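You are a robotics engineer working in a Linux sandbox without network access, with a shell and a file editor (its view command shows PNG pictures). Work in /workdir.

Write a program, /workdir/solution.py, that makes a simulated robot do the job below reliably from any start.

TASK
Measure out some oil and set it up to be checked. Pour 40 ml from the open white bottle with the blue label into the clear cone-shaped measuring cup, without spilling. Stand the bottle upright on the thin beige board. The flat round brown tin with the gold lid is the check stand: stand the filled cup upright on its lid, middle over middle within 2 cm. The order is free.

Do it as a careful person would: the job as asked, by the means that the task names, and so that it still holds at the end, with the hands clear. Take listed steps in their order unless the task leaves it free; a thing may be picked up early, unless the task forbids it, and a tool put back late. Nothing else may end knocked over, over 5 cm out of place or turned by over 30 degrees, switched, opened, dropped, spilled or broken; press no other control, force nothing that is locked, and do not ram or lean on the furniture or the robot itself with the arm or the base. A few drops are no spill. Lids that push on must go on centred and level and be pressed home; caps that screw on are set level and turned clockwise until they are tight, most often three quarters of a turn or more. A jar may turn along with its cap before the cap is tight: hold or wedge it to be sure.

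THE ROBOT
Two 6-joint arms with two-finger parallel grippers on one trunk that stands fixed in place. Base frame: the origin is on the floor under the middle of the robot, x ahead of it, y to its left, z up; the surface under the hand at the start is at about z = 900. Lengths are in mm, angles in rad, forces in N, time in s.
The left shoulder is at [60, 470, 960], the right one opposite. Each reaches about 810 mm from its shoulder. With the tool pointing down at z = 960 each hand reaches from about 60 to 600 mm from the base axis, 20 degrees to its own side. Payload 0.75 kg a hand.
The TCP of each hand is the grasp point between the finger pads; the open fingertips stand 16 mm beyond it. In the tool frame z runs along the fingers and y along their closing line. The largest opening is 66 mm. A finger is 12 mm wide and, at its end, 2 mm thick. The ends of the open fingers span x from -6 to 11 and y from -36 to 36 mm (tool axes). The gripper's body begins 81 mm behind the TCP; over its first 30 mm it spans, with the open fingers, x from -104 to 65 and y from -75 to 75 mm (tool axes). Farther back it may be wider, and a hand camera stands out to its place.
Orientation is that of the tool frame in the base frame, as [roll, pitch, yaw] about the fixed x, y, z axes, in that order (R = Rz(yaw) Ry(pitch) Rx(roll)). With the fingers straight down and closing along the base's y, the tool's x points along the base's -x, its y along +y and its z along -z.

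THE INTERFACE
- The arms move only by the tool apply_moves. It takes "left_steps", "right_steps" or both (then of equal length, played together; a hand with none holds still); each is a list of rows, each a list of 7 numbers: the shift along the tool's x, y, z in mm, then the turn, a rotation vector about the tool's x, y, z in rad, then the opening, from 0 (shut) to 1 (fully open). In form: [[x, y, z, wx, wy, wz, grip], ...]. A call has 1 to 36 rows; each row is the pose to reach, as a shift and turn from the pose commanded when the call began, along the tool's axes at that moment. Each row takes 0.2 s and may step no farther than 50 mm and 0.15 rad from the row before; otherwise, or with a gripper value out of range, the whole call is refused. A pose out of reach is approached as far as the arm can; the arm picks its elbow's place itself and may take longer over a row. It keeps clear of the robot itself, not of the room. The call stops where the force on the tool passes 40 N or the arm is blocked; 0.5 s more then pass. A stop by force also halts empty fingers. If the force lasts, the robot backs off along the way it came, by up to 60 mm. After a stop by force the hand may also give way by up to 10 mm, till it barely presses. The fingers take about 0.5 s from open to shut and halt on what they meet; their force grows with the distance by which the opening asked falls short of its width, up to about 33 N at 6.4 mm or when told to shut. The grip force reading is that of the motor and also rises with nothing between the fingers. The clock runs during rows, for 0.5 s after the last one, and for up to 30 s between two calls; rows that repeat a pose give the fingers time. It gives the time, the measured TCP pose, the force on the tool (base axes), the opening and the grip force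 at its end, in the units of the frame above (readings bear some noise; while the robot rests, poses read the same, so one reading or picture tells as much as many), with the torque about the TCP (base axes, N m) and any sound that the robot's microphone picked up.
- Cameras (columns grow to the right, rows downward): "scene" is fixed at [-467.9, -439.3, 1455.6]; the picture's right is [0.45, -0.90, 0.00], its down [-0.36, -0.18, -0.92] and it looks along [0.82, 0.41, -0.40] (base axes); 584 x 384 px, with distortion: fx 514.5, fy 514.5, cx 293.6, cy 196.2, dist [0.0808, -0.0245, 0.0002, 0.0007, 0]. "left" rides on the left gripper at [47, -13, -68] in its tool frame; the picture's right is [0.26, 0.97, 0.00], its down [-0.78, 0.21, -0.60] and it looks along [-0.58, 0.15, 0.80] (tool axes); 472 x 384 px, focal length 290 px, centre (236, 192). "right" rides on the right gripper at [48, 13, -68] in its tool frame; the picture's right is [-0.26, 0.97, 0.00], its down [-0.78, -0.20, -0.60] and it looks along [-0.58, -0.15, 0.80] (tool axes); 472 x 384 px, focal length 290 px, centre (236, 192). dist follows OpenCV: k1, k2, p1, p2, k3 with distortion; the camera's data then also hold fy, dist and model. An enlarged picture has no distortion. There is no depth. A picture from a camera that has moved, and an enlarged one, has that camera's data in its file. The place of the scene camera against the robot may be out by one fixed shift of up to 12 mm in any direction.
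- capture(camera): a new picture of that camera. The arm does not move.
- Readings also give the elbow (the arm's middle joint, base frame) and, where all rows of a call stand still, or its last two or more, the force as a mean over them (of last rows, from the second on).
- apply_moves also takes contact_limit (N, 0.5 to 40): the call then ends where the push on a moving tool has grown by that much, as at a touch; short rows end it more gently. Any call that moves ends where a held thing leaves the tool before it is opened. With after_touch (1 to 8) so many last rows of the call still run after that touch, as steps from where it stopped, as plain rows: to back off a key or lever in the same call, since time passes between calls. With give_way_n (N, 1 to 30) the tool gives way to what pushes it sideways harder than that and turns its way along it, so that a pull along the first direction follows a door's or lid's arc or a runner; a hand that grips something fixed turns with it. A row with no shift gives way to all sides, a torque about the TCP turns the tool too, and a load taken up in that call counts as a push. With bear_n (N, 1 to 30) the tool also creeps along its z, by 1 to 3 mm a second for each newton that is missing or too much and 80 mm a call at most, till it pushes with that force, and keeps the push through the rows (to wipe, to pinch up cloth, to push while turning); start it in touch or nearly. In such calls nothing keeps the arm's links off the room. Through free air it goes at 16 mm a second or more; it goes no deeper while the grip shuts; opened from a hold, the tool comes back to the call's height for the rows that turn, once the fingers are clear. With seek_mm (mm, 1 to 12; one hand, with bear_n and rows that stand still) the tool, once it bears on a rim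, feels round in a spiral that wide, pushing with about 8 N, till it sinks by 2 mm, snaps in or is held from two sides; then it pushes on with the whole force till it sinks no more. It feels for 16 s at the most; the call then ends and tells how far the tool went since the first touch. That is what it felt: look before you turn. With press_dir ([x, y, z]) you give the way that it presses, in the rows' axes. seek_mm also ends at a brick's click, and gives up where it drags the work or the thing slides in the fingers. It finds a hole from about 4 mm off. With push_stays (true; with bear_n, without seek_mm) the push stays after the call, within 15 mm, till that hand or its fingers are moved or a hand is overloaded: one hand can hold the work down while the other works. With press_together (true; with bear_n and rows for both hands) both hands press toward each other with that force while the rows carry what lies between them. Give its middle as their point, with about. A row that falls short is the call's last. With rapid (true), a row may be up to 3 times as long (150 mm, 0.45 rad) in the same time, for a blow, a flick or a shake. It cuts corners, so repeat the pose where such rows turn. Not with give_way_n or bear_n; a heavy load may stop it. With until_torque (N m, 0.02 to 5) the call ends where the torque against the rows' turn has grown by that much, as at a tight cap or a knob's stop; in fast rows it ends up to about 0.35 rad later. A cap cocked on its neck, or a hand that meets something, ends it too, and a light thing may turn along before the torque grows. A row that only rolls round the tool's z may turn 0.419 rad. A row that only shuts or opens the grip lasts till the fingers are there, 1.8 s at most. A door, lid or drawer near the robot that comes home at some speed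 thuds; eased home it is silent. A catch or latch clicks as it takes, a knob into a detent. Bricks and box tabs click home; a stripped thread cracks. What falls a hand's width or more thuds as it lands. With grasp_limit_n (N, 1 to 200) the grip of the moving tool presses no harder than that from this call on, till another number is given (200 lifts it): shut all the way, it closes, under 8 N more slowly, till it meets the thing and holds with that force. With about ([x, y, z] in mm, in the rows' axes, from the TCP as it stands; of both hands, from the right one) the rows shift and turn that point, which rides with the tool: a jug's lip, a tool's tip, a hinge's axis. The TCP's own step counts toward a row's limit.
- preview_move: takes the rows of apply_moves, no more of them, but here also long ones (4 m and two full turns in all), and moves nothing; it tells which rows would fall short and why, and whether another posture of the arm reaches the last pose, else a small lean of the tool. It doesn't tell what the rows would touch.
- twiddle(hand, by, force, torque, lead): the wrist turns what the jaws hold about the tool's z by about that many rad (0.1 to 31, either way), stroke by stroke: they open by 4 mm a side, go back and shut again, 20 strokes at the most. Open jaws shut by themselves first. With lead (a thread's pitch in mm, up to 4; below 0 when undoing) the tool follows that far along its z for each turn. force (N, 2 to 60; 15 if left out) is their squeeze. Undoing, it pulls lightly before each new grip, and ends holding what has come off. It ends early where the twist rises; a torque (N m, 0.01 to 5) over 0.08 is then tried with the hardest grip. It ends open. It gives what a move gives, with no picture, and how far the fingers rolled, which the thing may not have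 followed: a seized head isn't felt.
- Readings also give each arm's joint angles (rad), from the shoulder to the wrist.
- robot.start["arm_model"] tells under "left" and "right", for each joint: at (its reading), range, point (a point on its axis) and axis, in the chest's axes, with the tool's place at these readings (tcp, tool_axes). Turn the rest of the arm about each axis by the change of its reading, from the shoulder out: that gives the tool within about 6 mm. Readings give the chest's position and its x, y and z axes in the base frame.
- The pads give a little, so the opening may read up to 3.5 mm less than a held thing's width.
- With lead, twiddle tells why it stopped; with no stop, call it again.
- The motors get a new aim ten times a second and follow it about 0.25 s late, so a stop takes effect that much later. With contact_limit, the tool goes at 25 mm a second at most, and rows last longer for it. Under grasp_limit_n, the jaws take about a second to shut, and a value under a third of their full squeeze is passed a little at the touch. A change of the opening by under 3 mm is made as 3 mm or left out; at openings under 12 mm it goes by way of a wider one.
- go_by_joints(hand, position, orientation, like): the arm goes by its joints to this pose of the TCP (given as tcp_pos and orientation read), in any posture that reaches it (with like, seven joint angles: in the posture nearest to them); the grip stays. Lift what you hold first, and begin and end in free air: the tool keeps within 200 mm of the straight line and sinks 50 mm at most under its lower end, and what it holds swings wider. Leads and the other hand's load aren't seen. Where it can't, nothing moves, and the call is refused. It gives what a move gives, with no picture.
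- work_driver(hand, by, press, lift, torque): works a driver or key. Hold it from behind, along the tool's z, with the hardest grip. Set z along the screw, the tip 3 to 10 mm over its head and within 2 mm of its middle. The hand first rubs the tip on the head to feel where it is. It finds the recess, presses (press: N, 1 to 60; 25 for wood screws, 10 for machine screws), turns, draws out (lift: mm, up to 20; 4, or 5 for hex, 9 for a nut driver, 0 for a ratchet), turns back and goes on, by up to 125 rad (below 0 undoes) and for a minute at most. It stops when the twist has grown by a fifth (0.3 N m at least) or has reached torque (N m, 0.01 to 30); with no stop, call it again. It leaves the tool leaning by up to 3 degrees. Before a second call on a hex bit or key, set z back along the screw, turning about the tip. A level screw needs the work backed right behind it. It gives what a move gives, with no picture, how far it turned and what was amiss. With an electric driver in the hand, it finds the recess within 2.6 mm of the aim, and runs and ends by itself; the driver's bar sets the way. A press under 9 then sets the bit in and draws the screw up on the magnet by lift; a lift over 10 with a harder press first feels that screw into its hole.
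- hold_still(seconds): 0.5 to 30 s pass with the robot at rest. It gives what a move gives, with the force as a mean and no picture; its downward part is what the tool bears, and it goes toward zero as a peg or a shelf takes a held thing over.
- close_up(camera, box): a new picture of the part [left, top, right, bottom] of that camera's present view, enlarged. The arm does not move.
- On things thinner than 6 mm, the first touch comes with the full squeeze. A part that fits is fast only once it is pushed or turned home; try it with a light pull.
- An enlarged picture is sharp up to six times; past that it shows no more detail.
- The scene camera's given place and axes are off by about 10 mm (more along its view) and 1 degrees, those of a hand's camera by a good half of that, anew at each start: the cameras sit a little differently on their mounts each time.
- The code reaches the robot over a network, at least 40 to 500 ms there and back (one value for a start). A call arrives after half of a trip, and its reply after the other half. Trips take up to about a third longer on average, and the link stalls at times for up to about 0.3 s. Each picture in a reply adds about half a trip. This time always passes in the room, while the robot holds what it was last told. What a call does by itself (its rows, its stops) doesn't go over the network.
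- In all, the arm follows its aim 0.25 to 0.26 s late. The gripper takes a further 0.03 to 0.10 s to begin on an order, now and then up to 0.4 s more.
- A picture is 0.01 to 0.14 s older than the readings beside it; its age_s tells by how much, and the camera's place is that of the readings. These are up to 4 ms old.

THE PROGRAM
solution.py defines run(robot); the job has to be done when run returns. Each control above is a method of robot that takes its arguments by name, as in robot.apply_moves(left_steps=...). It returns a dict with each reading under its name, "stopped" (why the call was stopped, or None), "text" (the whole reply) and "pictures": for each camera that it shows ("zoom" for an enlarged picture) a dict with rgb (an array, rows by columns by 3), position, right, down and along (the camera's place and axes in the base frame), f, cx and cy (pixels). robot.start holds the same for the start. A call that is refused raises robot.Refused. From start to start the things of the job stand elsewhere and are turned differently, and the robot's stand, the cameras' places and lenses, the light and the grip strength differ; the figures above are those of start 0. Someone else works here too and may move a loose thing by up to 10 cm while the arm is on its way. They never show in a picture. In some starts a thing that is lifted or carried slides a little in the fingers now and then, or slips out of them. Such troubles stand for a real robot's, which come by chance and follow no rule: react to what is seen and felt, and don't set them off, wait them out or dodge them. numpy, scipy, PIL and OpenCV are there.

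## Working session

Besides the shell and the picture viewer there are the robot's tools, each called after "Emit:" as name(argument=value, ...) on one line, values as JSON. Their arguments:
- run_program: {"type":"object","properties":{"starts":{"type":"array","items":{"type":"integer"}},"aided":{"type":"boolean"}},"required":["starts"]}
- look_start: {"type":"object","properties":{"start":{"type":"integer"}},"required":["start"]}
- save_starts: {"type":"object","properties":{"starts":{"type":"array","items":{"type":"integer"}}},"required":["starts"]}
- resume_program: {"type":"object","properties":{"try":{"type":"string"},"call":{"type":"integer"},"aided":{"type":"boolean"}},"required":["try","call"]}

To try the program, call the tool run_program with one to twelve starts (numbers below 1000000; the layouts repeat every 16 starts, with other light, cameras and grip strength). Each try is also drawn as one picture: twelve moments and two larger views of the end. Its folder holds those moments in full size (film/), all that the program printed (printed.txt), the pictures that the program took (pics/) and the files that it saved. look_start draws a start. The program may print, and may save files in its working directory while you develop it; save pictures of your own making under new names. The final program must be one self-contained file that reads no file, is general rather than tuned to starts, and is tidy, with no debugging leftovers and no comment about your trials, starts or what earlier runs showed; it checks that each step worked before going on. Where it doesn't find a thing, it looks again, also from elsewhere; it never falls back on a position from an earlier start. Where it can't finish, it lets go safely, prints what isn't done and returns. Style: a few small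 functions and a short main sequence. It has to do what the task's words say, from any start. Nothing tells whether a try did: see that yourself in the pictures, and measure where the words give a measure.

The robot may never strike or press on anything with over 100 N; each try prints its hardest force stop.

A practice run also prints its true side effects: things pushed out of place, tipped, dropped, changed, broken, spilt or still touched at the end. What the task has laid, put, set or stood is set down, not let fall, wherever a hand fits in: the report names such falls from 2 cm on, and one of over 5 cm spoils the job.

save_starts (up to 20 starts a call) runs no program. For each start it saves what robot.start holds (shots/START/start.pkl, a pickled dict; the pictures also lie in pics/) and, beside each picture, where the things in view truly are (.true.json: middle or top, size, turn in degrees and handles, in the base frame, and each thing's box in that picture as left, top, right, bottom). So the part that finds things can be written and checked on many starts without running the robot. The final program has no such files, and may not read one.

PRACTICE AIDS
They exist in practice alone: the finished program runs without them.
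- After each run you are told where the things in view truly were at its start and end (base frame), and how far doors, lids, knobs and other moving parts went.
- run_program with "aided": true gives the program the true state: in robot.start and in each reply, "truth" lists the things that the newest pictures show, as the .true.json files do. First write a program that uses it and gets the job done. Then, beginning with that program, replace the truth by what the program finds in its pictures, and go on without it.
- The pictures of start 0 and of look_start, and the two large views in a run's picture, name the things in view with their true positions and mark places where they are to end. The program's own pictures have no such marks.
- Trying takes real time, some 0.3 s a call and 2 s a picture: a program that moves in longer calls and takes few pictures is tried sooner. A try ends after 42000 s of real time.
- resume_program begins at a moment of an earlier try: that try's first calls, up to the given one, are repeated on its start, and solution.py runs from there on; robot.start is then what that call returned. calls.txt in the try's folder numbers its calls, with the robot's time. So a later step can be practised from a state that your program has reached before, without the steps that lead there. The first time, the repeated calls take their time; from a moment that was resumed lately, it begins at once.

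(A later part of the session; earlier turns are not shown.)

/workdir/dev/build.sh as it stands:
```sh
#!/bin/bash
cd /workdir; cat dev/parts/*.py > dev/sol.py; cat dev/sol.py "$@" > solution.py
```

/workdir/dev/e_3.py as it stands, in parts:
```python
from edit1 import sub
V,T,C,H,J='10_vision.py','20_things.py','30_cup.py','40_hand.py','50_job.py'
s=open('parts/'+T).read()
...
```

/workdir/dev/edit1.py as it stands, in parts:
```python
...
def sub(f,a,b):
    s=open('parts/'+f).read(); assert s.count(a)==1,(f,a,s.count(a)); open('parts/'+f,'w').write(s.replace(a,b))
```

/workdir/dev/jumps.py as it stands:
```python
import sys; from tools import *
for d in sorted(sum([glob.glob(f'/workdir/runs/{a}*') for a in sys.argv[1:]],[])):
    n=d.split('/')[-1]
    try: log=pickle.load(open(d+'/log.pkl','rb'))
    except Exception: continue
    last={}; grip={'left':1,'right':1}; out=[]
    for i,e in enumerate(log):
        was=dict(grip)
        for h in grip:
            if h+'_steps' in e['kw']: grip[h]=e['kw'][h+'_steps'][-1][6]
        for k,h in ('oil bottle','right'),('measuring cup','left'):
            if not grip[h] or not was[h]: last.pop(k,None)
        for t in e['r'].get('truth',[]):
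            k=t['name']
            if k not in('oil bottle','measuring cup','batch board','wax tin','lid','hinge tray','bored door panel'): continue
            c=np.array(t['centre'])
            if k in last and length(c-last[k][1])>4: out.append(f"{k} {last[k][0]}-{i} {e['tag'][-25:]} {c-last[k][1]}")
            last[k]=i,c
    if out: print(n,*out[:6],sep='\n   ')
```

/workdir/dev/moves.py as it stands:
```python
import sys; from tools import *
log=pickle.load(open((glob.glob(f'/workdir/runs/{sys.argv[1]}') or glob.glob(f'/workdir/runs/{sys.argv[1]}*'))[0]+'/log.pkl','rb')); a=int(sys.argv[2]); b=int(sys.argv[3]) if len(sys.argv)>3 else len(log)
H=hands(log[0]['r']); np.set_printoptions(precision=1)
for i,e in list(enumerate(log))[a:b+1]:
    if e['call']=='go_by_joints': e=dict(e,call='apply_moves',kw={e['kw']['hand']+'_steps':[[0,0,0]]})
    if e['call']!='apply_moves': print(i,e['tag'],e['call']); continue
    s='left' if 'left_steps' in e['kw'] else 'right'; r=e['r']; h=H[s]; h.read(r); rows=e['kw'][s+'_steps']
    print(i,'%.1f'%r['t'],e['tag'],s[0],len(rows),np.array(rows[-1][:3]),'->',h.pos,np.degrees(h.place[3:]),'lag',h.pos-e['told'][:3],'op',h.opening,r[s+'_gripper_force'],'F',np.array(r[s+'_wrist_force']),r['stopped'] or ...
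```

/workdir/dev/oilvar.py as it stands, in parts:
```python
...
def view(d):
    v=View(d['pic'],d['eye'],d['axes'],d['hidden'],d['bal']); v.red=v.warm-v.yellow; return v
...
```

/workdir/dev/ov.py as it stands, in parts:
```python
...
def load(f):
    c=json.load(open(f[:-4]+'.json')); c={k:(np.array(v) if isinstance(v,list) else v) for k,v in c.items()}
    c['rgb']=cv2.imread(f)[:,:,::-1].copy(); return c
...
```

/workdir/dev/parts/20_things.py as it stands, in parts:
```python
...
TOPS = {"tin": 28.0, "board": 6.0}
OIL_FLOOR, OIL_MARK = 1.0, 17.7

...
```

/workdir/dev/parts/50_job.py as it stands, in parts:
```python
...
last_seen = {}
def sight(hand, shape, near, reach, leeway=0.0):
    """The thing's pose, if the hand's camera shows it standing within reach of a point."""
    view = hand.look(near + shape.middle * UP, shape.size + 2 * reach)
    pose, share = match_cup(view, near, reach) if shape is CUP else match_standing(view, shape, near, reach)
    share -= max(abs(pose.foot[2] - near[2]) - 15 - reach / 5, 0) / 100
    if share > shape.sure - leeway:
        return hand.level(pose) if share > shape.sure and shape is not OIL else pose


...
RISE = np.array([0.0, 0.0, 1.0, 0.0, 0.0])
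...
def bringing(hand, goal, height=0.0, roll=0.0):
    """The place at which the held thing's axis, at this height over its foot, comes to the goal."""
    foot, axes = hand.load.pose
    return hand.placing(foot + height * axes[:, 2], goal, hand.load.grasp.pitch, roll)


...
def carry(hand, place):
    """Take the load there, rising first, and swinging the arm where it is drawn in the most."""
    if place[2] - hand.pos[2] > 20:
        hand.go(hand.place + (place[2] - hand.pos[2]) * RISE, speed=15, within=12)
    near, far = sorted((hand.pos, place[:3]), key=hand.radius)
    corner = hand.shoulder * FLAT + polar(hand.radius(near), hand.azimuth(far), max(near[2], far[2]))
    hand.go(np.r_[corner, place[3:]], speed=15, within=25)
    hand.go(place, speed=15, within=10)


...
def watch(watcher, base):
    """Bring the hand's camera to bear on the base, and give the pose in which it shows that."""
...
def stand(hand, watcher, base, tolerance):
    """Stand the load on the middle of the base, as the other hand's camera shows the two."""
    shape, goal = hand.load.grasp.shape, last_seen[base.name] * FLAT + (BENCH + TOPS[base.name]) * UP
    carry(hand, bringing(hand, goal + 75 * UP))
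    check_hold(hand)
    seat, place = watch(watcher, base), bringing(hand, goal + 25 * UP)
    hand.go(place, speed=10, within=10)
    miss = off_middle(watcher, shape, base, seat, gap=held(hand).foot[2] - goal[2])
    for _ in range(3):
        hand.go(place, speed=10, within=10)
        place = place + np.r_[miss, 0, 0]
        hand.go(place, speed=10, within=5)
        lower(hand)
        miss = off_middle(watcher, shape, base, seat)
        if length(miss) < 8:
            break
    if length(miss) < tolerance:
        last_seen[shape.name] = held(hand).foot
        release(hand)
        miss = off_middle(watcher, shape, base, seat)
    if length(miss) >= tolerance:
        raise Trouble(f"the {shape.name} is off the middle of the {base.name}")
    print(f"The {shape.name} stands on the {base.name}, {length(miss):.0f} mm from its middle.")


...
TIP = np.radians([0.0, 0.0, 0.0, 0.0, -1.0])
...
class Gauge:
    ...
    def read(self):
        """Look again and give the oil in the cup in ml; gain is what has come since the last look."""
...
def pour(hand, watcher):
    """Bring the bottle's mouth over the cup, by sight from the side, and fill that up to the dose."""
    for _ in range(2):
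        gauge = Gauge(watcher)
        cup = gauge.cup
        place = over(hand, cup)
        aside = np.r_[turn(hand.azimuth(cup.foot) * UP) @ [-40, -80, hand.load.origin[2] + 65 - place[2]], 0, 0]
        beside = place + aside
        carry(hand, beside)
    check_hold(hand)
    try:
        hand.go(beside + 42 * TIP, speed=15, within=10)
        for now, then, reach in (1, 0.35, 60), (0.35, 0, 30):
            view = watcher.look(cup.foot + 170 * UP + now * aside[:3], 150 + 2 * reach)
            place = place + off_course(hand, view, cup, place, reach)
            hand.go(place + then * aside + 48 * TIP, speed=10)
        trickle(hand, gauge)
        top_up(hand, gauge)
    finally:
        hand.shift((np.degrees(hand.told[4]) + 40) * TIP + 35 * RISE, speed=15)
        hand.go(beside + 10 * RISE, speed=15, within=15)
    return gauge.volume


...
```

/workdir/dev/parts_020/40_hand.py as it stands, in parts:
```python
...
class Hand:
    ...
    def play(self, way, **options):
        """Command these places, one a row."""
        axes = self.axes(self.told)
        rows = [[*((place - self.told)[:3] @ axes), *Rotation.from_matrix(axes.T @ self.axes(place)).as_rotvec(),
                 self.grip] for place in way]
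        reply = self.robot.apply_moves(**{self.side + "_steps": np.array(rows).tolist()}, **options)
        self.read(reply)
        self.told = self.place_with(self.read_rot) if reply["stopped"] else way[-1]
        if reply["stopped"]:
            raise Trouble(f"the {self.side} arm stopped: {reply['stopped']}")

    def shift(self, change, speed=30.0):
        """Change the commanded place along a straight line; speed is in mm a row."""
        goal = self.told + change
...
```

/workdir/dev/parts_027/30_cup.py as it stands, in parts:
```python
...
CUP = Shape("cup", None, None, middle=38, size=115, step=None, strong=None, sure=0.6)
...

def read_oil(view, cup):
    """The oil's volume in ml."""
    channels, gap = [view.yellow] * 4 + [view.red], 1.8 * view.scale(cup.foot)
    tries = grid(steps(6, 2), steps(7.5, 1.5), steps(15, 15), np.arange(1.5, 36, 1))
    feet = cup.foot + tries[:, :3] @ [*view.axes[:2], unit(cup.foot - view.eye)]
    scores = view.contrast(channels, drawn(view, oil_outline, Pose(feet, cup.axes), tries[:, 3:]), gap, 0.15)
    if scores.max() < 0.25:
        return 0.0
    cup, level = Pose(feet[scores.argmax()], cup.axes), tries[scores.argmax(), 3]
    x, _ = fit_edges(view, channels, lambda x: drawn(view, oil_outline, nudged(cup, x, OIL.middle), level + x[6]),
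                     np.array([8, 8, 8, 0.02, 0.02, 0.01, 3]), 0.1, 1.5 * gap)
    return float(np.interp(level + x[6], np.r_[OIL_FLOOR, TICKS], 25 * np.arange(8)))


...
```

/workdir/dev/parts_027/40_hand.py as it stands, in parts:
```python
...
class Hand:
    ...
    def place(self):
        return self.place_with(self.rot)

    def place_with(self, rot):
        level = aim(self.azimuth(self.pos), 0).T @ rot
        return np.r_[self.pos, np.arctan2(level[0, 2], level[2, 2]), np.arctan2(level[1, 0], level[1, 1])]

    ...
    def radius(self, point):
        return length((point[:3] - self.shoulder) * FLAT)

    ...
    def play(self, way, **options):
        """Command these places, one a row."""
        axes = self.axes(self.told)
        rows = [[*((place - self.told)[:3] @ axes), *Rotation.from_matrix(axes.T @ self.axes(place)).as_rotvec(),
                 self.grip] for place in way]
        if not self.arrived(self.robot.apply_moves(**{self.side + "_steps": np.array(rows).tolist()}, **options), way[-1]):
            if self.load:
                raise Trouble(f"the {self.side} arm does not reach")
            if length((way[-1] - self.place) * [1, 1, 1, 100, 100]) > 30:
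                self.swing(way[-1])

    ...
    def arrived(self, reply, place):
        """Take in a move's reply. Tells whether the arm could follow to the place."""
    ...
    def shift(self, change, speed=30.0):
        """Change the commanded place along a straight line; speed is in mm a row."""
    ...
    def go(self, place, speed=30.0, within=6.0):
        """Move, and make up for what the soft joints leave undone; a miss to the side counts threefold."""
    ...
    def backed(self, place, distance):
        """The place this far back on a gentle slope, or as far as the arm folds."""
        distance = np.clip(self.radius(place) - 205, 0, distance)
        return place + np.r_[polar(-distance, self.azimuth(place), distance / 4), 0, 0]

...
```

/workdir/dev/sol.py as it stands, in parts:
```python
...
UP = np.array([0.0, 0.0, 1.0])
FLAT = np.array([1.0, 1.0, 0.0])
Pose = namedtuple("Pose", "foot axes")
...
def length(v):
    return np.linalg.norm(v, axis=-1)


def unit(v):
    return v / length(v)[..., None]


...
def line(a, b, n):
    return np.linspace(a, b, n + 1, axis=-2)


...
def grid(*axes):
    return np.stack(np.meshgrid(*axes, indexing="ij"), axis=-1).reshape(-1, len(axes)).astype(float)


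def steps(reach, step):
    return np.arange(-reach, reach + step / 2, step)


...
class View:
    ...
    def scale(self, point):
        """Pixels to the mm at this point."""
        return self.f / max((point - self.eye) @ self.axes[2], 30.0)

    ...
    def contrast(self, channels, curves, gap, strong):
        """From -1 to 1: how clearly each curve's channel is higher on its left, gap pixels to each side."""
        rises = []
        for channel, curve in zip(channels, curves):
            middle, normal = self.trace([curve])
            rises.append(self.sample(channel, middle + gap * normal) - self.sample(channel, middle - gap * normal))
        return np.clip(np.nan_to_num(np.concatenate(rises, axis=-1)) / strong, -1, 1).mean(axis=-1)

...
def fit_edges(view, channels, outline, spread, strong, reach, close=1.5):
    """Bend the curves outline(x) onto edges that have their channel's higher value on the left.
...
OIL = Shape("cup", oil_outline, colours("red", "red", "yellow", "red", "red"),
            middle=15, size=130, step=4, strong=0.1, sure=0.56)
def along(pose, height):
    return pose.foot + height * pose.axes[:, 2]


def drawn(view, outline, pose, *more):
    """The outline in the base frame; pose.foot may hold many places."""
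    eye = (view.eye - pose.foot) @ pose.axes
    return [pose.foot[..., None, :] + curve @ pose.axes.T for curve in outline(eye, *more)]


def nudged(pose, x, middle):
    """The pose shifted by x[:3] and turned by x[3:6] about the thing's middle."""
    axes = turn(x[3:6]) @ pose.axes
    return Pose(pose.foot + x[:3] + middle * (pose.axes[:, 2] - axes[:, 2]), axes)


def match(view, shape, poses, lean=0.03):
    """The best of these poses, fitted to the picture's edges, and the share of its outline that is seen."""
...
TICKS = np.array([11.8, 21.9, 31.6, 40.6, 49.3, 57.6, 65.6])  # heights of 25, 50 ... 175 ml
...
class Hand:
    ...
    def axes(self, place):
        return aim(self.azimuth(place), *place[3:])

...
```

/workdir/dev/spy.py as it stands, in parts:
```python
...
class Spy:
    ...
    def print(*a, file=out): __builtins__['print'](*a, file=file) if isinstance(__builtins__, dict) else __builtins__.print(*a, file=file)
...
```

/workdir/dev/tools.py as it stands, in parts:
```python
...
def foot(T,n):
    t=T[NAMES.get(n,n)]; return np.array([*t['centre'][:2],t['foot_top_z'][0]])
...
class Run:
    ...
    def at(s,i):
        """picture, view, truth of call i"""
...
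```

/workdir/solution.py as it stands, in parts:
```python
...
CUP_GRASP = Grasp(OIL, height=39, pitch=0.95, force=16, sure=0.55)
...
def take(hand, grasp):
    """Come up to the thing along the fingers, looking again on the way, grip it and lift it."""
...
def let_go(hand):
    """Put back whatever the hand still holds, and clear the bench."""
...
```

View /workdir/dev/v.png

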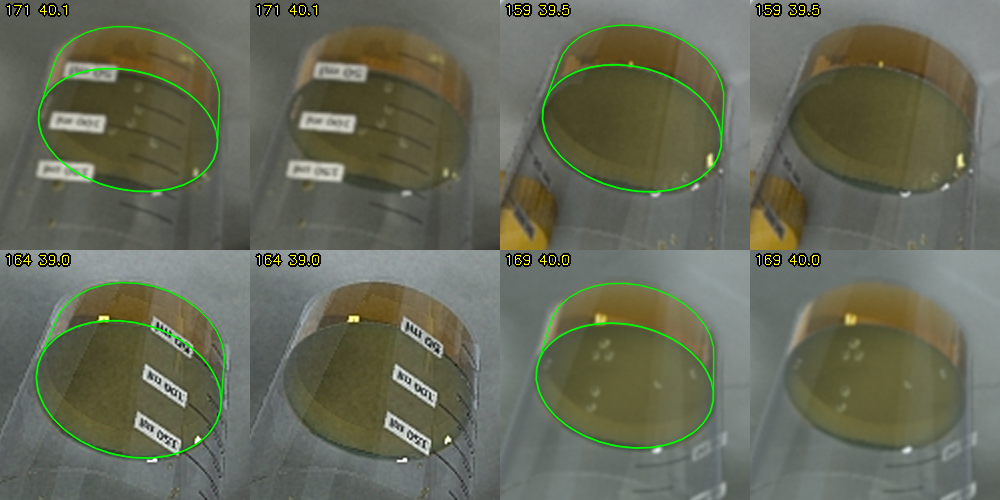

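```bash
cd /workdir/dev; cat > oilcal.py <<'E'
from tools import *
import os
CAL={'027_start56':36.3,'030_start59':38.5,'030_start60':37.5,'030_start61':34.5,'030_start63':37.5,'030_start67':37.5}
if os.path.exists('cal_extra.json'): CAL.update(json.load(open('cal_extra.json')))
def variant(view,cup,lean,yel=None):
    channels, gap = [view.yellow] * 4 + [view.red], 1.8 * view.scale(cup.foot)
    tries = grid(steps(6, 2), steps(7.5, 1.5), steps(15, 15), np.arange(1.5, 36, 1))
    feet = cup.foot + tries[:, :3] @ [*view.axes[:2], unit(cup.foot - view.eye)]
    scores = view.contrast(channels, drawn(view, oil_outline, Pose(feet, cup.axes), tries[:, 3:]), gap, 0.15)
    c, level = Pose(feet[scores.argmax()], cup.axes), tries[scores.argmax(), 3]
    x, sh = fit_edges(view, channels, lambda x: drawn(view, oil_outline, nudged(c, x, OIL.middle), level + x[6]),
                     np.array([8, 8, 8, lean, lean, 0.01, 3]), 0.1, 1.5 * gap)
    p=nudged(c,x,OIL.middle); ray=view.eye-along(p,10)
    return level+x[6], np.degrees(np.arcsin(unit(ray)@p.axes[:,2])), length(ray), sh
for n,true in CAL.items():
    R=Run(n); i=[k for k,e in enumerate(R.log) if 'oil' in e][-1]
    if n=='030_start59': i=177
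    pic,v,T=R.at(i); cup=Pose(*R.log[i]['oil'][2]); ray=v.eye-along(cup,10)
    tl=np.interp(true,25*np.arange(8),np.r_[1,TICKS])
    print(n,'true %.1f'%true,'given elev %.1f d %.0f |'%(np.degrees(np.arcsin(unit(ray)@cup.axes[:,2])),length(ray)),' | '.join('%.2f e%.1f d%.0f %.2f'%(r[0]-tl,*r[1:]) for r in (variant(v,cup,l) for l in (0.002,0.02,0.1))))
E
python3 oilcal.py
```

```text
027_start56 true 36.3 given elev 43.2 d 332 | 1.60 e43.1 d339 0.88 | 1.21 e42.2 d336 0.94 | 0.99 e40.8 d342 0.93
030_start59 true 38.5 given elev 42.1 d 326 | 1.46 e42.2 d333 0.90 | 1.14 e42.4 d324 0.88 | 1.24 e42.5 d326 0.90
030_start60 true 37.5 given elev 41.4 d 333 | 1.42 e41.6 d338 0.82 | 1.07 e40.8 d338 0.81 | 0.42 e39.0 d338 0.82
030_start61 true 34.5 given elev 44.0 d 331 | 2.82 e44.3 d334 0.91 | 2.01 e42.3 d331 0.97 | 1.77 e41.7 d330 0.93
030_start63 true 37.5 given elev 43.5 d 329 | -0.03 e43.3 d313 0.82 | 0.62 e44.7 d318 0.85 | 0.92 e45.4 d320 0.82
030_start67 true 37.5 given elev 44.1 d 325 | 1.55 e44.0 d334 0.96 | 1.03 e42.7 d331 0.97 | 0.94 e42.5 d331 0.97
```

```bash
cd /workdir/dev; cat edit1.py | head -12; python3 - <<'E'
from edit1 import sub
sub('20_things.py','OIL_FLOOR, OIL_MARK = 1.0, 17.7','OIL_FLOOR, OIL_MARK = 1.0, 18.9')
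sub('30_cup.py','''def read_oil(view, cup):
    """The oil's volume in ml."""''','''def read_oil(view, cup):
    """The oil's volume in ml. Seen from above, its level looks 1.1 mm higher than against the ticks."""''')
sub('30_cup.py','np.array([8, 8, 8, 0.02, 0.02, 0.01, 3])','np.array([8, 8, 8, 0.03, 0.03, 0.01, 3])')
sub('30_cup.py','np.r_[OIL_FLOOR, TICKS], 25','np.r_[OIL_FLOOR, TICKS + 1.1], 25')
# a cup with oil in it
sub('50_job.py','''    share -= max(abs(pose.foot[2] - near[2]) - 15 - reach / 5, 0) / 100
''','''    share -= max(abs(pose.foot[2] - near[2]) - 15 - reach / 5, 0) / 100
    if shape is CUP and length(pose.foot - last_seen.get(shape.name, 0)) < 15:
        share += 0.15  # oil may by now hide some of its marks
''')
# exit of the pour
sub('50_job.py','''        hand.shift((np.degrees(hand.told[4]) + 40) * TIP + 35 * RISE, speed=15)
''','''        hand.shift(hand.backed(hand.told, 24) - hand.told + (np.degrees(hand.told[4]) + 40) * TIP + 29 * RISE, speed=15)
''')
# carry
sub('50_job.py','''    if place[2] - hand.pos[2] > 20:
        hand.go(hand.place + (place[2] - hand.pos[2]) * RISE, speed=15, within=12)
''','''    if place[2] - hand.pos[2] > 20:
        drawn_in = hand.backed(hand.place, np.clip(hand.radius(hand.pos) - 620, 0, 40))
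        hand.go(np.r_[drawn_in[:2], place[2], drawn_in[3:]], speed=15, within=12)
''')
E
grep -n "def play" -A 12 parts/40_hand.py | head -5
```

```text
import re
def sub(f,a,b):
    s=open('parts/'+f).read(); assert s.count(a)==1,(f,a,s.count(a)); open('parts/'+f,'w').write(s.replace(a,b))
70:    def play(self, way, **options):
71-        """Command these places, one a row."""
72-        axes = self.axes(self.told)
73-        rows = [[*((place - self.told)[:3] @ axes), *Rotation.from_matrix(axes.T @ self.axes(place)).as_rotvec(),
74-                 self.grip] for place in way]
```

```bash
cd /workdir/dev; python3 - <<'E'
from tools import *
rows=[]
for d in sorted(sum([glob.glob(f'/workdir/runs/{a}*') for a in ('025','026','027','030')],[])):
    log=pickle.load(open(d+'/log.pkl','rb'))
    for i,e in enumerate(log):
        r=e['r']
        for h,s in (('left',470),('right',-470)):
            if h+'_steps' in e['kw'] and h+'_wrist_force' in r:
                rows.append((r[h+'_joint angles'][3],length(np.array(r[h+'_wrist_force']))))
        if r.get('stopped'): print(r['right_joint angles'], r['stopped'])
a=np.array(rows)
for lo in np.arange(-0.2,2.4,0.2):
    m=(a[:,0]>=lo)&(a[:,0]<lo+.2)
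    if m.any(): print('%.1f n=%d max %.0f p95 %.0f'%(lo,m.sum(),a[m,1].max(),np.percentile(a[m,1],95)))
E
```

```text
[0.742, 0.86, 0.0, 0.759, 0.003, 0.22, -0.581] stopped in row 4 (right hand): the force on the tool passed its limit at 40 N (the readings are from after the stop); the commanded pose is now the measured one
0.2 n=3 max 31 p95 29
0.4 n=16 max 38 p95 38
0.6 n=78 max 38 p95 37
0.8 n=151 max 40 p95 30
1.0 n=83 max 29 p95 27
1.2 n=413 max 24 p95 22
1.4 n=489 max 23 p95 19
1.6 n=948 max 22 p95 17
1.8 n=947 max 25 p95 16
2.0 n=722 max 25 p95 15
2.2 n=411 max 17 p95 14
```

```bash
cd /workdir/dev; python3 - <<'E'
from edit1 import sub
sub('40_hand.py','''    def play(self, way, **options):
        """Command these places, one a row."""''','''    def play(self, way, tries=3, **options):
        """Command these places, one a row. With the elbow nearly straight, mere friction can make a stop by force."""''')
sub('40_hand.py','''        if not self.arrived(self.robot.apply_moves(**{self.side + "_steps": np.array(rows).tolist()}, **options), way[-1]):
            if self.load:
''','''        reply = self.robot.apply_moves(**{self.side + "_steps": np.array(rows).tolist()}, **options)
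        self.read(reply)
        if "force" in (reply["stopped"] or "") and self.joints[3] < 1 and tries > 1:
            self.told = self.place_with(self.read_rot)
            self.play(line(self.told, way[-1], min(len(way) + 3, 36))[1:], tries - 1, **options)
        elif not self.arrived(reply, way[-1]):
            if self.load:
''')
sub('50_job.py','''    seat, place = watch(watcher, base), bringing(hand, goal + 25 * UP)
''','''    seat = watch(watcher, base)
    moved = (seat.foot - goal) * FLAT
    goal = goal + moved * max(1 - 35 / length(moved), 0)  # by less than that the two arms may simply disagree
    place = bringing(hand, goal + 25 * UP)
''')
E
python3 - <<'E'
import sys; sys.path.insert(0,'/workdir/dev')
from tools import *
# how far apart are the two hands' ideas of the base?
import re
for d in sorted(sum([glob.glob(f'/workdir/runs/{a}*') for a in ('026','027','030')],[])):
    L=open(d+'/detail.txt').read().splitlines(); last={}; out=[]
    for l in L:
        m=re.match(r'\s*(\d+)\s+\S+ (\S+) (board|tin) (\S+) \[([^\]]*)\]',l)
        if not m: continue
        p=np.array(m[5].split(),float)
        if 'watch' in m[2]:
            if m[3] in last: out.append('%s %.0f'%(m[3],length((p-last[m[3]])[:2])))
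        elif 'find' in m[2]: last[m[3]]=p
    print(d[-11:],out)
E
```

```text
026_start12 []
026_start14 []
026_start49 []
026_start50 []
026_start52 []
026_start53 []
027_start49 ['board 31', 'board 33', 'tin 11', 'tin 21']
027_start50 ['board 48', 'board 24', 'tin 12', 'tin 7']
027_start54 ['board 17', 'board 8', 'tin 9', 'tin 8']
027_start55 ['board 10', 'board 2', 'tin 9', 'tin 2']
027_start56 ['board 22', 'board 23', 'tin 20', 'tin 11']
027_start57 ['board 16', 'board 19', 'board 25', 'board 16', 'board 31', 'board 15', 'tin 15', 'tin 6']
030_start59 ['board 29', 'board 10']
030_start60 ['board 24', 'board 15']
030_start61 ['board 8', 'board 10']
030_start63 ['board 8', 'board 8']
030_start64 ['board 17', 'board 6']
030_start67 ['board 25', 'board 22']
```

```bash
cd /workdir/dev; cat > t_spill.py <<'E'


_stand_cup = stand_cup
def stand_cup(left, right):
    """stand the cup, then empty it"""
    _stand_cup(left, right)
    print("JOB DONE; emptying the cup to measure it")
    for _ in range(4):
        try:
            take(left, CUP_GRASP)
            break
        except Trouble:
            let_go(left)
    hand, robot = left, left.robot
    hand.load = None
    hand.go(hand.place + 60 * RISE, speed=15, within=20)
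    hand.go(np.r_[330, 250, 1130, hand.place[3], 0], speed=15, within=20)
    hand.shift(np.r_[0, 0, 0, 0.15 - hand.told[3], 0], speed=15)
    hand.shift(np.r_[0, 0, 0, 0, 2.9], speed=15)
    hand.shift(np.r_[0, 0, 0, -0.5, 0], speed=15)
    robot.hold_still(seconds=30)
E
cd ..; dev/build.sh dev/t_spill.py dev/spy.py; python3 -c "import ast;ast.parse(open('solution.py').read())"
```

```text
(no output)
```

Emit:
run_program(starts=[59,67,64,61,62,65], aided=true)

```text
start 59: the program ran to its end; ended at 322 s after 280 calls; force stops 0; side effects: oil cup tipped; spilled 37 ml or g; oil cup is still touched; something was spilt; picture: runs/031_start59/film.png
truly, at the start (base frame, mm): oil bottle middle [455.0, 6.0, 979.0], turned -14.0 degrees; measuring cup middle [520.0, 96.0, 938.0], turned 14.0 degrees; batch board middle [370.0, -225.0, 903.0], turned -5.0 degrees; wax tin middle [368.0, 137.0, 914.0], turned 31.0 degrees; drill bit middle [446.0, -650.0, 1119.0], turned to 0.0 degrees (shut 0.0, open 360.0); drill head middle [444.0, -650.0, 1306.0], slid to -0.0 (shut 0.0, open 192.0); third depth wheel middle [400.0, -650.0, 1398.0], turned to 180.0 degrees (shut 0.0, open 180.0); hinge arm middle [597.0, -261.0, 940.0], turned to -0.0 degrees (shut 0.0, open 100.0); door panel middle [694.0, 478.0, 963.0], turned -90.0 degrees; door panel middle [694.0, 481.0, 945.0], turned -91.0 degrees
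truly, at the end (base frame, mm): oil bottle middle [366.0, -223.0, 985.0], turned -39.0 degrees; measuring cup middle [336.0, 264.0, 1152.0], turned -102.0 degrees; batch board middle [370.0, -225.0, 903.0], turned -5.0 degrees; wax tin middle [368.0, 137.0, 914.0], turned 31.0 degrees; lid middle [350.0, 20.0, 908.0], turned -90.0 degrees; hinge arm middle [597.0, -179.0, 940.0], turned to -0.0 degrees (shut 0.0, open 100.0); cup hinge middle [615.0, -178.0, 910.0], turned -88.0 degrees; hinge arm middle [597.0, -261.0, 940.0], turned to -0.0 degrees (shut 0.0, open 100.0)
truly, parts that move: drill bit turns from 0 (shut) to 360 (open) degrees: 0 at the start, 0 to 0 on the way, 0 at the end; drill head slides from 0 (shut) to 192 (open) mm: -0 at the start, -0 to -0 on the way, -0 at the end; third depth wheel turns from 0 (shut) to 180 (open) degrees: 180 at the start, 180 to 180 on the way, 180 at the end; hinge arm turns from 0 (shut) to 100 (open) degrees: -0 at the start, -0 to -0 on the way, -0 at the end; hinge arm turns from 0 (shut) to 100 (open) degrees: -0 at the start, -0 to -0 on the way, -0 at the end; hinge arm turns from 0 (shut) to 100 (open) degrees: -0 at the start, -0 to -0 on the way, -0 at the end; hinge arm turns from 0 (shut) to 100 (open) degrees: -0 at the start, -0 to -0 on the way, -0 at the end; hinge arm turns from 0 (shut) to 100 (open) degrees: -0 at the start, -0 to -0 on the way, -0 at the end
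174 The cup holds 39 ml.
201 SHORT stand_bottle/stand/release/go ["right hand out of reach, approached as far as the arm can: row 4 (row 4: the arm can't take that pose from this posture; short by "]
203 The bottle stands on the board, 4 mm from its middle.
255 The cup stands on the tin, 1 mm from its middle.
255 JOB DONE; emptying the cup to measure it

start 67: the program ran to its end; ended at 592 s after 411 calls; force stops 0; side effects: oil cup tipped; spilled 41 ml or g; oil cup is still touched; something was spilt; picture: runs/031_start67/film.png
truly, at the start (base frame, mm): oil bottle middle [468.0, -79.0, 979.0], turned 35.0 degrees; measuring cup middle [428.0, 58.0, 938.0], turned 98.0 degrees; batch board middle [304.0, -324.0, 903.0], turned -56.0 degrees; wax tin middle [306.0, 75.0, 914.0], turned 144.0 degrees; lid middle [300.0, -130.0, 908.0], turned -90.0 degrees; hinge arm middle [547.0, -329.0, 940.0], turned to -0.0 degrees (shut 0.0, open 100.0); door panel middle [644.0, 328.0, 963.0], turned -90.0 degrees; door panel middle [644.0, 331.0, 945.0], turned -91.0 degrees; door panel middle [645.0, 337.0, 927.0], turned -89.0 degrees
truly, at the end (base frame, mm): oil bottle middle [304.0, -326.0, 985.0], turned 26.0 degrees; measuring cup middle [322.0, 250.0, 1144.0], turned 164.0 degrees; batch board middle [304.0, -324.0, 903.0], turned -56.0 degrees; wax tin middle [335.0, 43.0, 914.0], turned 145.0 degrees; lid middle [300.0, -130.0, 908.0], turned -90.0 degrees; door panel middle [644.0, 328.0, 963.0], turned -90.0 degrees; door panel middle [644.0, 331.0, 945.0], turned -91.0 degrees; door panel middle [645.0, 337.0, 927.0], turned -89.0 degrees; door panel middle [645.0, 340.0, 909.0], turned -90.0 degrees; hinge arm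 middle [547.0, -329.0, 940.0], turned to -0.0 degrees (shut 0.0, open 100.0)
truly, parts that move: hinge arm turns from 0 (shut) to 100 (open) degrees: -0 at the start, -0 to -0 on the way, -0 at the end; hinge arm turns from 0 (shut) to 100 (open) degrees: -0 at the start, -0 to -0 on the way, -0 at the end; hinge arm turns from 0 (shut) to 100 (open) degrees: -0 at the start, -0 to -0 on the way, -0 at the end; hinge arm turns from 0 (shut) to 100 (open) degrees: -0 at the start, -0 to -0 on the way, -0 at the end; hinge arm turns from 0 (shut) to 100 (open) degrees: -0 at the start, -0 to -0 on the way, -0 at the end; hinge arm turns from 0 (shut) to 100 (open) degrees: -0 at the start, -0 to -0 on the way, -0 at the end; emergency stop button slides from 0 (shut) to 12 (open) mm: 0 at the start, 0 to 0 on the way, 0 at the end; air valve lever turns from 0 (shut) to 90 (open) degrees: 90 at the start, 90 to 90 on the way, 90 at the end
178 The cup holds 40 ml.
179 SHORT stand_bottle/stand/carry/go ["right hand out of reach, approached as far as the arm can: row 24 (row 24: the arm can't take that pose from this posture; short b"]
179 Trouble: the right arm does not reach.
238 Trouble: the bottle has slipped out of the fingers.
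328 The bottle stands on the board, 4 mm from its middle.
383 The cup stands on the tin, 6 mm from its middle.
383 JOB DONE; emptying the cup to measure it

start 64: the program ran to its end; ended at 1080 s after 732 calls; force stops 0; side effects: oil cup tipped; spilled 38 ml or g; something was spilt; picture: runs/031_start64/film.png
truly, at the start (base frame, mm): oil bottle middle [431.0, -173.0, 979.0], turned -139.0 degrees; measuring cup middle [458.0, -52.0, 938.0], turned -107.0 degrees; batch board middle [297.0, -383.0, 903.0], turned 90.0 degrees; wax tin middle [356.0, 172.0, 914.0], turned -110.0 degrees; lid middle [300.0, -130.0, 908.0], turned -90.0 degrees; second cup bit middle [396.0, 809.0, 1102.0], turned to 0.0 degrees (shut 0.0, open 360.0); second boring head middle [394.0, 809.0, 1290.0], slid to -0.0 (shut 0.0, open 192.0); hinge arm middle [547.0, -329.0, 940.0], turned to -0.0 degrees (shut 0.0, open 100.0); second depth wheel middle [350.0, 809.0, 1398.0], turned to 180.0 degrees (shut 0.0, open 180.0); hinge arm middle [547.0, -411.0, 940.0], turned to -0.0 degrees (shut 0.0, open 100.0); cup hinge middle [565.0, -328.0, 910.0], turned -88.0 degrees; door panel middle [644.0, 328.0, 963.0], turned -90.0 degrees; door panel middle [644.0, 331.0, 945.0], turned -91.0 degrees; hinge arm middle [625.0, -329.0, 940.0], turned to -0.0 degrees (shut 0.0, open 100.0); cup hinge middle [565.0, -412.0, 910.0], turned -93.0 degrees; door panel middle [645.0, 337.0, 927.0], turned -89.0 degrees
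truly, at the end (base frame, mm): oil bottle middle [300.0, -383.0, 985.0], turned -160.0 degrees; measuring cup middle [286.0, 350.0, 931.0], turned -99.0 degrees; batch board middle [297.0, -383.0, 903.0], turned 90.0 degrees; wax tin middle [356.0, 172.0, 914.0], turned -110.0 degrees; hinge arm middle [547.0, -411.0, 940.0], turned to -0.0 degrees (shut 0.0, open 100.0); second cup bit middle [396.0, 809.0, 1102.0], turned to 0.0 degrees (shut 0.0, open 360.0); second boring head middle [394.0, 809.0, 1290.0], slid to -0.0 (shut 0.0, open 192.0); hinge arm middle [547.0, -329.0, 940.0], turned to -0.0 degrees (shut 0.0, open 100.0); cup hinge middle [565.0, -412.0, 910.0], turned -93.0 degrees; cup hinge middle [565.0, -328.0, 910.0], turned -88.0 degrees; hinge arm middle [625.0, -412.0, 940.0], turned to -0.0 degrees (shut 0.0, open 100.0); second depth wheel middle [350.0, 809.0, 1398.0], turned to 180.0 degrees (shut 0.0, open 180.0); door panel middle [644.0, 328.0, 963.0], turned -90.0 degrees; hinge arm middle [625.0, -329.0, 940.0], turned to -0.0 degrees (shut 0.0, open 100.0); door panel middle [644.0, 331.0, 945.0], turned -91.0 degrees; lid middle [300.0, -130.0, 908.0], turned -90.0 degrees
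truly, parts that move: second cup bit turns from 0 (shut) to 360 (open) degrees: 0 at the start, 0 to 0 on the way, 0 at the end; second boring head slides from 0 (shut) to 192 (open) mm: -0 at the start, -0 to -0 on the way, -0 at the end; hinge arm turns from 0 (shut) to 100 (open) degrees: -0 at the start, -0 to -0 on the way, -0 at the end; second depth wheel turns from 0 (shut) to 180 (open) degrees: 180 at the start, 180 to 180 on the way, 180 at the end; hinge arm turns from 0 (shut) to 100 (open) degrees: -0 at the start, -0 to -0 on the way, -0 at the end; hinge arm turns from 0 (shut) to 100 (open) degrees: -0 at the start, -0 to -0 on the way, -0 at the end; hinge arm turns from 0 (shut) to 100 (open) degrees: -0 at the start, -0 to -0 on the way, -0 at the end; hinge arm turns from 0 (shut) to 100 (open) degrees: -0 at the start, -0 to -0 on the way, -0 at the end
175 The cup holds 40 ml.
219 The bottle stands on the board, 3 mm from its middle.
277 The cup stands on the tin, 5 mm from its middle.
277 JOB DONE; emptying the cup to measure it
300 SHORT stand_cup ["left hand out of reach, approached as far as the arm can: row 1 (row 1: the arm can't take that pose from this posture; short by 1"]
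300 Trouble: it found no way there; nothing moved.
385 Trouble: the cup is not to be seen.
443 Trouble: the cup is not to be seen.
501 Trouble: the cup is not to be seen.
555 Trouble: the cup is not to be seen.
609 Trouble: the cup is not to be seen.
665 Trouble: the cup is not to be seen.
721 Trouble: the cup is not to be seen.
731 Not done: stand the cup, then empty it.

start 61: the program ran to its end; ended at 898 s after 738 calls; force stops 0; side effects: oil cup tipped; spilled 38 ml or g; oil cup was dropped, not set down; something was spilt; picture: runs/031_start61/film.png
truly, at the start (base frame, mm): oil bottle middle [301.0, -227.0, 979.0], turned -46.0 degrees; measuring cup middle [299.0, -51.0, 938.0], turned -35.0 degrees; batch board middle [374.0, -354.0, 903.0], turned 168.0 degrees; wax tin middle [355.0, 156.0, 914.0], turned 56.0 degrees; lid middle [300.0, -130.0, 908.0], turned -90.0 degrees; hinge arm middle [547.0, -329.0, 940.0], turned to -0.0 degrees (shut 0.0, open 100.0); hinge arm middle [547.0, -411.0, 940.0], turned to -0.0 degrees (shut 0.0, open 100.0); cup hinge middle [565.0, -328.0, 910.0], turned -88.0 degrees; cup hinge middle [565.0, -412.0, 910.0], turned -93.0 degrees; hinge arm middle [625.0, -329.0, 940.0], turned to -0.0 degrees (shut 0.0, open 100.0); hinge arm middle [625.0, -412.0, 940.0], turned to -0.0 degrees (shut 0.0, open 100.0); door panel middle [644.0, 328.0, 963.0], turned -90.0 degrees; cup hinge middle [643.0, -328.0, 910.0], turned -86.0 degrees; door panel middle [644.0, 331.0, 945.0], turned -91.0 degrees; door panel middle [645.0, 337.0, 927.0], turned -89.0 degrees; cup hinge middle [643.0, -412.0, 910.0], turned -90.0 degrees
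truly, at the end (base frame, mm): oil bottle middle [374.0, -356.0, 985.0], turned -69.0 degrees; measuring cup middle [206.0, 689.0, 31.0], turned -134.0 degrees; batch board middle [374.0, -354.0, 903.0], turned 168.0 degrees; wax tin middle [355.0, 156.0, 914.0], turned 56.0 degrees; hinge arm middle [547.0, -411.0, 940.0], turned to -0.0 degrees (shut 0.0, open 100.0); drill head middle [393.0, -800.0, 1306.0], slid to -0.0 (shut 0.0, open 192.0); hinge arm middle [547.0, -329.0, 940.0], turned to -0.0 degrees (shut 0.0, open 100.0); cup hinge middle [565.0, -412.0, 910.0], turned -93.0 degrees; third depth wheel middle [349.0, -800.0, 1398.0], turned to 180.0 degrees (shut 0.0, open 180.0); cup hinge middle [565.0, -328.0, 910.0], turned -88.0 degrees; hinge arm middle [625.0, -412.0, 940.0], turned to -0.0 degrees (shut 0.0, open 100.0); door panel middle [644.0, 328.0, 963.0], turned -90.0 degrees; hinge arm middle [625.0, -329.0, 940.0], turned to -0.0 degrees (shut 0.0, open 100.0); door panel middle [644.0, 331.0, 945.0], turned -91.0 degrees; cup hinge middle [643.0, -412.0, 910.0], turned -90.0 degrees; door panel middle [645.0, 337.0, 927.0], turned -89.0 degrees
truly, parts that move: hinge arm turns from 0 (shut) to 100 (open) degrees: -0 at the start, -0 to -0 on the way, -0 at the end; hinge arm turns from 0 (shut) to 100 (open) degrees: -0 at the start, -0 to -0 on the way, -0 at the end; hinge arm turns from 0 (shut) to 100 (open) degrees: -0 at the start, -0 to -0 on the way, -0 at the end; hinge arm turns from 0 (shut) to 100 (open) degrees: -0 at the start, -0 to -0 on the way, -0 at the end; drill head slides from 0 (shut) to 192 (open) mm: -0 at the start, -0 to -0 on the way, -0 at the end; third depth wheel turns from 0 (shut) to 180 (open) degrees: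 180 at the start, 180 to 180 on the way, 180 at the end; hinge arm turns from 0 (shut) to 100 (open) degrees: -0 at the start, -0 to -0 on the way, -0 at the end; air valve lever turns from 0 (shut) to 90 (open) degrees: 90 at the start, 90 to 90 on the way, 90 at the end
164 The cup holds 39 ml.
191 The bottle stands on the board, 5 mm from its middle.
248 The cup stands on the tin, 2 mm from its middle.
248 JOB DONE; emptying the cup to measure it
271 SHORT stand_cup ["left hand out of reach, approached as far as the arm can: row 1 (row 1: the arm can't take that pose from this posture; short by 1"]
271 Trouble: it found no way there; nothing moved.
304 SHORT let_go/release/go ["left hand out of reach, approached as far as the arm can: row 1 (row 1: the arm can't take that pose from this posture; short by 1"]
363 Trouble: the cup is not to be seen.
421 Trouble: the cup is not to be seen.
483 Trouble: the cup is not to be seen.
545 Trouble: the cup is not to be seen.
605 Trouble: the cup is not to be seen.
669 Trouble: the cup is not to be seen.
727 Trouble: the cup is not to be seen.
737 Not done: stand the cup, then empty it.

start 62: the program ran to its end; ended at 330 s after 326 calls; force stops 0; side effects: oil cup tipped; spilled 39 ml or g; oil cup is still touched; something was spilt; picture: runs/031_start62/film.png
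truly, at the start (base frame, mm): oil bottle middle [467.0, -180.0, 979.0], turned 122.0 degrees; measuring cup middle [448.0, -17.0, 938.0], turned 164.0 degrees; batch board middle [438.0, -296.0, 903.0], turned -179.0 degrees; wax tin middle [336.0, 191.0, 914.0], turned -123.0 degrees; lid middle [300.0, -30.0, 908.0], turned -90.0 degrees; hinge arm middle [547.0, -229.0, 940.0], turned to -0.0 degrees (shut 0.0, open 100.0); door panel middle [644.0, 428.0, 963.0], turned -90.0 degrees; door panel middle [644.0, 431.0, 945.0], turned -91.0 degrees; hinge arm middle [547.0, -311.0, 940.0], turned to -0.0 degrees (shut 0.0, open 100.0); cup hinge middle [565.0, -228.0, 910.0], turned -88.0 degrees; door panel middle [645.0, 437.0, 927.0], turned -89.0 degrees; door panel middle [645.0, 440.0, 909.0], turned -90.0 degrees
truly, at the end (base frame, mm): oil bottle middle [441.0, -291.0, 985.0], turned 111.0 degrees; measuring cup middle [333.0, 245.0, 1147.0], turned 91.0 degrees; batch board middle [438.0, -296.0, 903.0], turned -179.0 degrees; wax tin middle [336.0, 191.0, 914.0], turned -123.0 degrees; lid middle [300.0, -30.0, 908.0], turned -90.0 degrees; door panel middle [644.0, 428.0, 963.0], turned -90.0 degrees; door panel middle [644.0, 431.0, 945.0], turned -91.0 degrees; hinge arm middle [547.0, -229.0, 940.0], turned to -0.0 degrees (shut 0.0, open 100.0); door panel middle [645.0, 437.0, 927.0], turned -89.0 degrees; door panel middle [645.0, 440.0, 909.0], turned -90.0 degrees; bored door panel middle [640.0, 35.0, 909.0], turned -89.0 degrees
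truly, parts that move: hinge arm turns from 0 (shut) to 100 (open) degrees: -0 at the start, -0 to -0 on the way, -0 at the end; hinge arm turns from 0 (shut) to 100 (open) degrees: -0 at the start, -0 to -0 on the way, -0 at the end; drill bit turns from 0 (shut) to 360 (open) degrees: 0 at the start, 0 to 0 on the way, 0 at the end; drill head slides from 0 (shut) to 192 (open) mm: -0 at the start, -0 to -0 on the way, -0 at the end; third depth wheel turns from 0 (shut) to 180 (open) degrees: 180 at the start, 180 to 180 on the way, 180 at the end; hinge arm turns from 0 (shut) to 100 (open) degrees: -0 at the start, -0 to -0 on the way, -0 at the end; hinge arm turns from 0 (shut) to 100 (open) degrees: -0 at the start, -0 to -0 on the way, -0 at the end; hinge arm turns from 0 (shut) to 100 (open) degrees: -0 at the start, -0 to -0 on the way, -0 at the end
176 The cup holds 40 ml.
245 The bottle stands on the board, 5 mm from its middle.
301 The cup stands on the tin, 4 mm from its middle.
301 JOB DONE; emptying the cup to measure it

start 65: the program ran to its end; ended at 313 s after 279 calls; force stops 0; side effects: oil cup tipped; spilled 42 ml or g; oil cup is still touched; something was spilt; picture: runs/031_start65/film.png
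truly, at the start (base frame, mm): oil bottle middle [428.0, -139.0, 979.0], turned -135.0 degrees; measuring cup middle [393.0, -36.0, 938.0], turned -120.0 degrees; batch board middle [332.0, -409.0, 903.0], turned 63.0 degrees; wax tin middle [365.0, 156.0, 914.0], turned -15.0 degrees; lid middle [300.0, -130.0, 908.0], turned -90.0 degrees; second cup bit middle [396.0, 809.0, 1102.0], turned to 0.0 degrees (shut 0.0, open 360.0); second boring head middle [394.0, 809.0, 1290.0], slid to -0.0 (shut 0.0, open 192.0); hinge arm middle [547.0, -329.0, 940.0], turned to -0.0 degrees (shut 0.0, open 100.0); hinge arm middle [547.0, -411.0, 940.0], turned to -0.0 degrees (shut 0.0, open 100.0); second depth wheel middle [350.0, 809.0, 1398.0], turned to 180.0 degrees (shut 0.0, open 180.0); cup hinge middle [565.0, -328.0, 910.0], turned -88.0 degrees; door panel middle [644.0, 328.0, 963.0], turned -90.0 degrees; door panel middle [644.0, 331.0, 945.0], turned -91.0 degrees; hinge arm middle [625.0, -329.0, 940.0], turned to -0.0 degrees (shut 0.0, open 100.0); cup hinge middle [565.0, -412.0, 910.0], turned -93.0 degrees; door panel middle [645.0, 337.0, 927.0], turned -89.0 degrees
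truly, at the end (base frame, mm): oil bottle middle [330.0, -405.0, 985.0], turned -171.0 degrees; measuring cup middle [327.0, 260.0, 1156.0], turned 17.0 degrees; batch board middle [332.0, -409.0, 903.0], turned 63.0 degrees; wax tin middle [365.0, 156.0, 914.0], turned -15.0 degrees; lid middle [300.0, -130.0, 908.0], turned -90.0 degrees; door panel middle [644.0, 328.0, 963.0], turned -90.0 degrees; door panel middle [644.0, 331.0, 945.0], turned -91.0 degrees; door panel middle [645.0, 337.0, 927.0], turned -89.0 degrees; door panel middle [645.0, 340.0, 909.0], turned -90.0 degrees; bored door panel middle [640.0, -65.0, 909.0], turned -89.0 degrees; hinge arm middle [547.0, -329.0, 940.0], turned to -0.0 degrees (shut 0.0, open 100.0)
truly, parts that move: second cup bit turns from 0 (shut) to 360 (open) degrees: 0 at the start, 0 to 0 on the way, 0 at the end; second boring head slides from 0 (shut) to 192 (open) mm: -0 at the start, -0 to -0 on the way, -0 at the end; hinge arm turns from 0 (shut) to 100 (open) degrees: -0 at the start, -0 to -0 on the way, -0 at the end; hinge arm turns from 0 (shut) to 100 (open) degrees: -0 at the start, -0 to -0 on the way, -0 at the end; second depth wheel turns from 0 (shut) to 180 (open) degrees: 180 at the start, 180 to 180 on the way, 180 at the end; hinge arm turns from 0 (shut) to 100 (open) degrees: -0 at the start, -0 to -0 on the way, -0 at the end; hinge arm turns from 0 (shut) to 100 (open) degrees: -0 at the start, -0 to -0 on the way, -0 at the end; air valve lever turns from 0 (shut) to 90 (open) degrees: 90 at the start, 90 to 90 on the way, 90 at the end
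171 The cup holds 40 ml.
196 The bottle stands on the board, 3 mm from its middle.
253 The cup stands on the tin, 5 mm from its middle.
253 JOB DONE; emptying the cup to measure it
```

```bash
cd /workdir/dev; python3 jumps.py 031_start67 | cut -c1-120; python3 - <<'E'
from tools import *
R=Run('031_start67'); last=None
for i,e in enumerate(R.log):
    for t in e['r'].get('truth',[]):
        if t['name']=='wax tin':
            if t['centre']!=last: print(i,e['r'].get('t'),e['tag'],t['centre'])
            last=t['centre']
E
python3 moves.py 031_start67 177 182 | cut -c1-200; python3 -c "
from tools import *
R=Run('031_start67'); print(R.log[179]['r']['text'][:700]); print(R.log[178]['r']['right_joint angles'],R.log[179]['r']['right_joint angles'])"
```

```text
031_start67
   wax tin 334-335 and_cup/stand_cup/take/go [ 23. -25.   0.]
   wax tin 335-336 _cup/stand_cup/take/sight [ 6. -7.  0.]
0 0.0  [306.0, 75.0, 914.0]
335 453.1 stand_cup/stand_cup/take/go [329.0, 50.0, 914.0]
336 None stand_cup/stand_cup/take/sight [335.0, 43.0, 914.0]
177 224.9 measure_out/pour r 12 [ -0.9 -28.7 -31.2] -> [ 492.    -0.5 1049.4] [ 16.1 -40.3] lag [  3.3   3.8 -32.5] op 54.7 32.5 F [12.7 15.1 -5.3]  
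178 228.2 measure_out/pour/go r 10 [ 43.1 -61.1  -8. ] -> [ 540.4  -55.1 1055.4] [14.9 -0.6] lag [  1.2   4.3 -34.4] op 54.7 32.7 F [10.4  7.8 -4.4]  
179 233.9 stand_bottle/stand/carry/go r 24 [  58.6   -0.7 -346.7] -> [ 284.6 -277.5 1093.8] [12.2 -1. ] lag [0. 0. 0.] op 54.7 32.3 F [8.7 9.3 0.3]  
180 235.0 let_go/release/squeeze l 1 [0. 0. 0.] -> [ 311.4  194.7 1098. ] [66.6 -0.4] lag [-1.3 -0.3 -5.5] op 65.9 0.0 F [0.9 0.  0.1]  
181 236.1 let_go/release l 1 [ -5.   -0.  -10.9] -> [ 311.   194.9 1109. ] [66.6 -0.4] lag [-1.7 -0.1 -6.5] op 65.9 0.1 F [ -8.2   7.5 -10.5]  
182 238.6 let_go/release/go l 8 [ 60.5   0.3 -48.1] -> [ 265.1  247.6 1126.9] [66.7 -0.2] lag [ 3.  -2.8 -7.3] op 65.9 0.1 F [ 8.8 -9.   8.3]  
t: 233.9
left_tcp_pos: [311.4, 194.7, 1098.0]
left_orientation: [-3.14, 0.408, 2.318]
left_wrist_force: [0.4, 1.0, -0.5]
left_ft_torque: [0.01, -0.01, 0.02]
left_opening: 65.9
left_gripper_force: 0.1
left_joint angles: [0.833, -0.215, 0.0, 1.733, -0.002, 1.215, 0.007]
left_elbow: [56.1, 474.0, 1266.0]
right_tcp_pos: [284.6, -277.5, 1093.8]
right_orientation: [-3.059, 1.358, -2.349]
right_wrist_force: [8.7, 9.3, 0.3]
right_ft_torque: [0.33, -0.31, -0.05]
right_opening: 54.7
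right_gripper_force: 32.3
right_joint angles: [0.709, -0.88, 0.0, 2.656, 0.108, 0.005, -0.126]
right_elbow: [-87.0, -595.8, 1197.0]
right hand out of reach, approached as far as the arm can: row 24 (row 24: the arm can't t
[0.712, 0.368, 0.0, 1.583, 0.017, -0.12, -0.03] [0.709, -0.88, 0.0, 2.656, 0.108, 0.005, -0.126]
```

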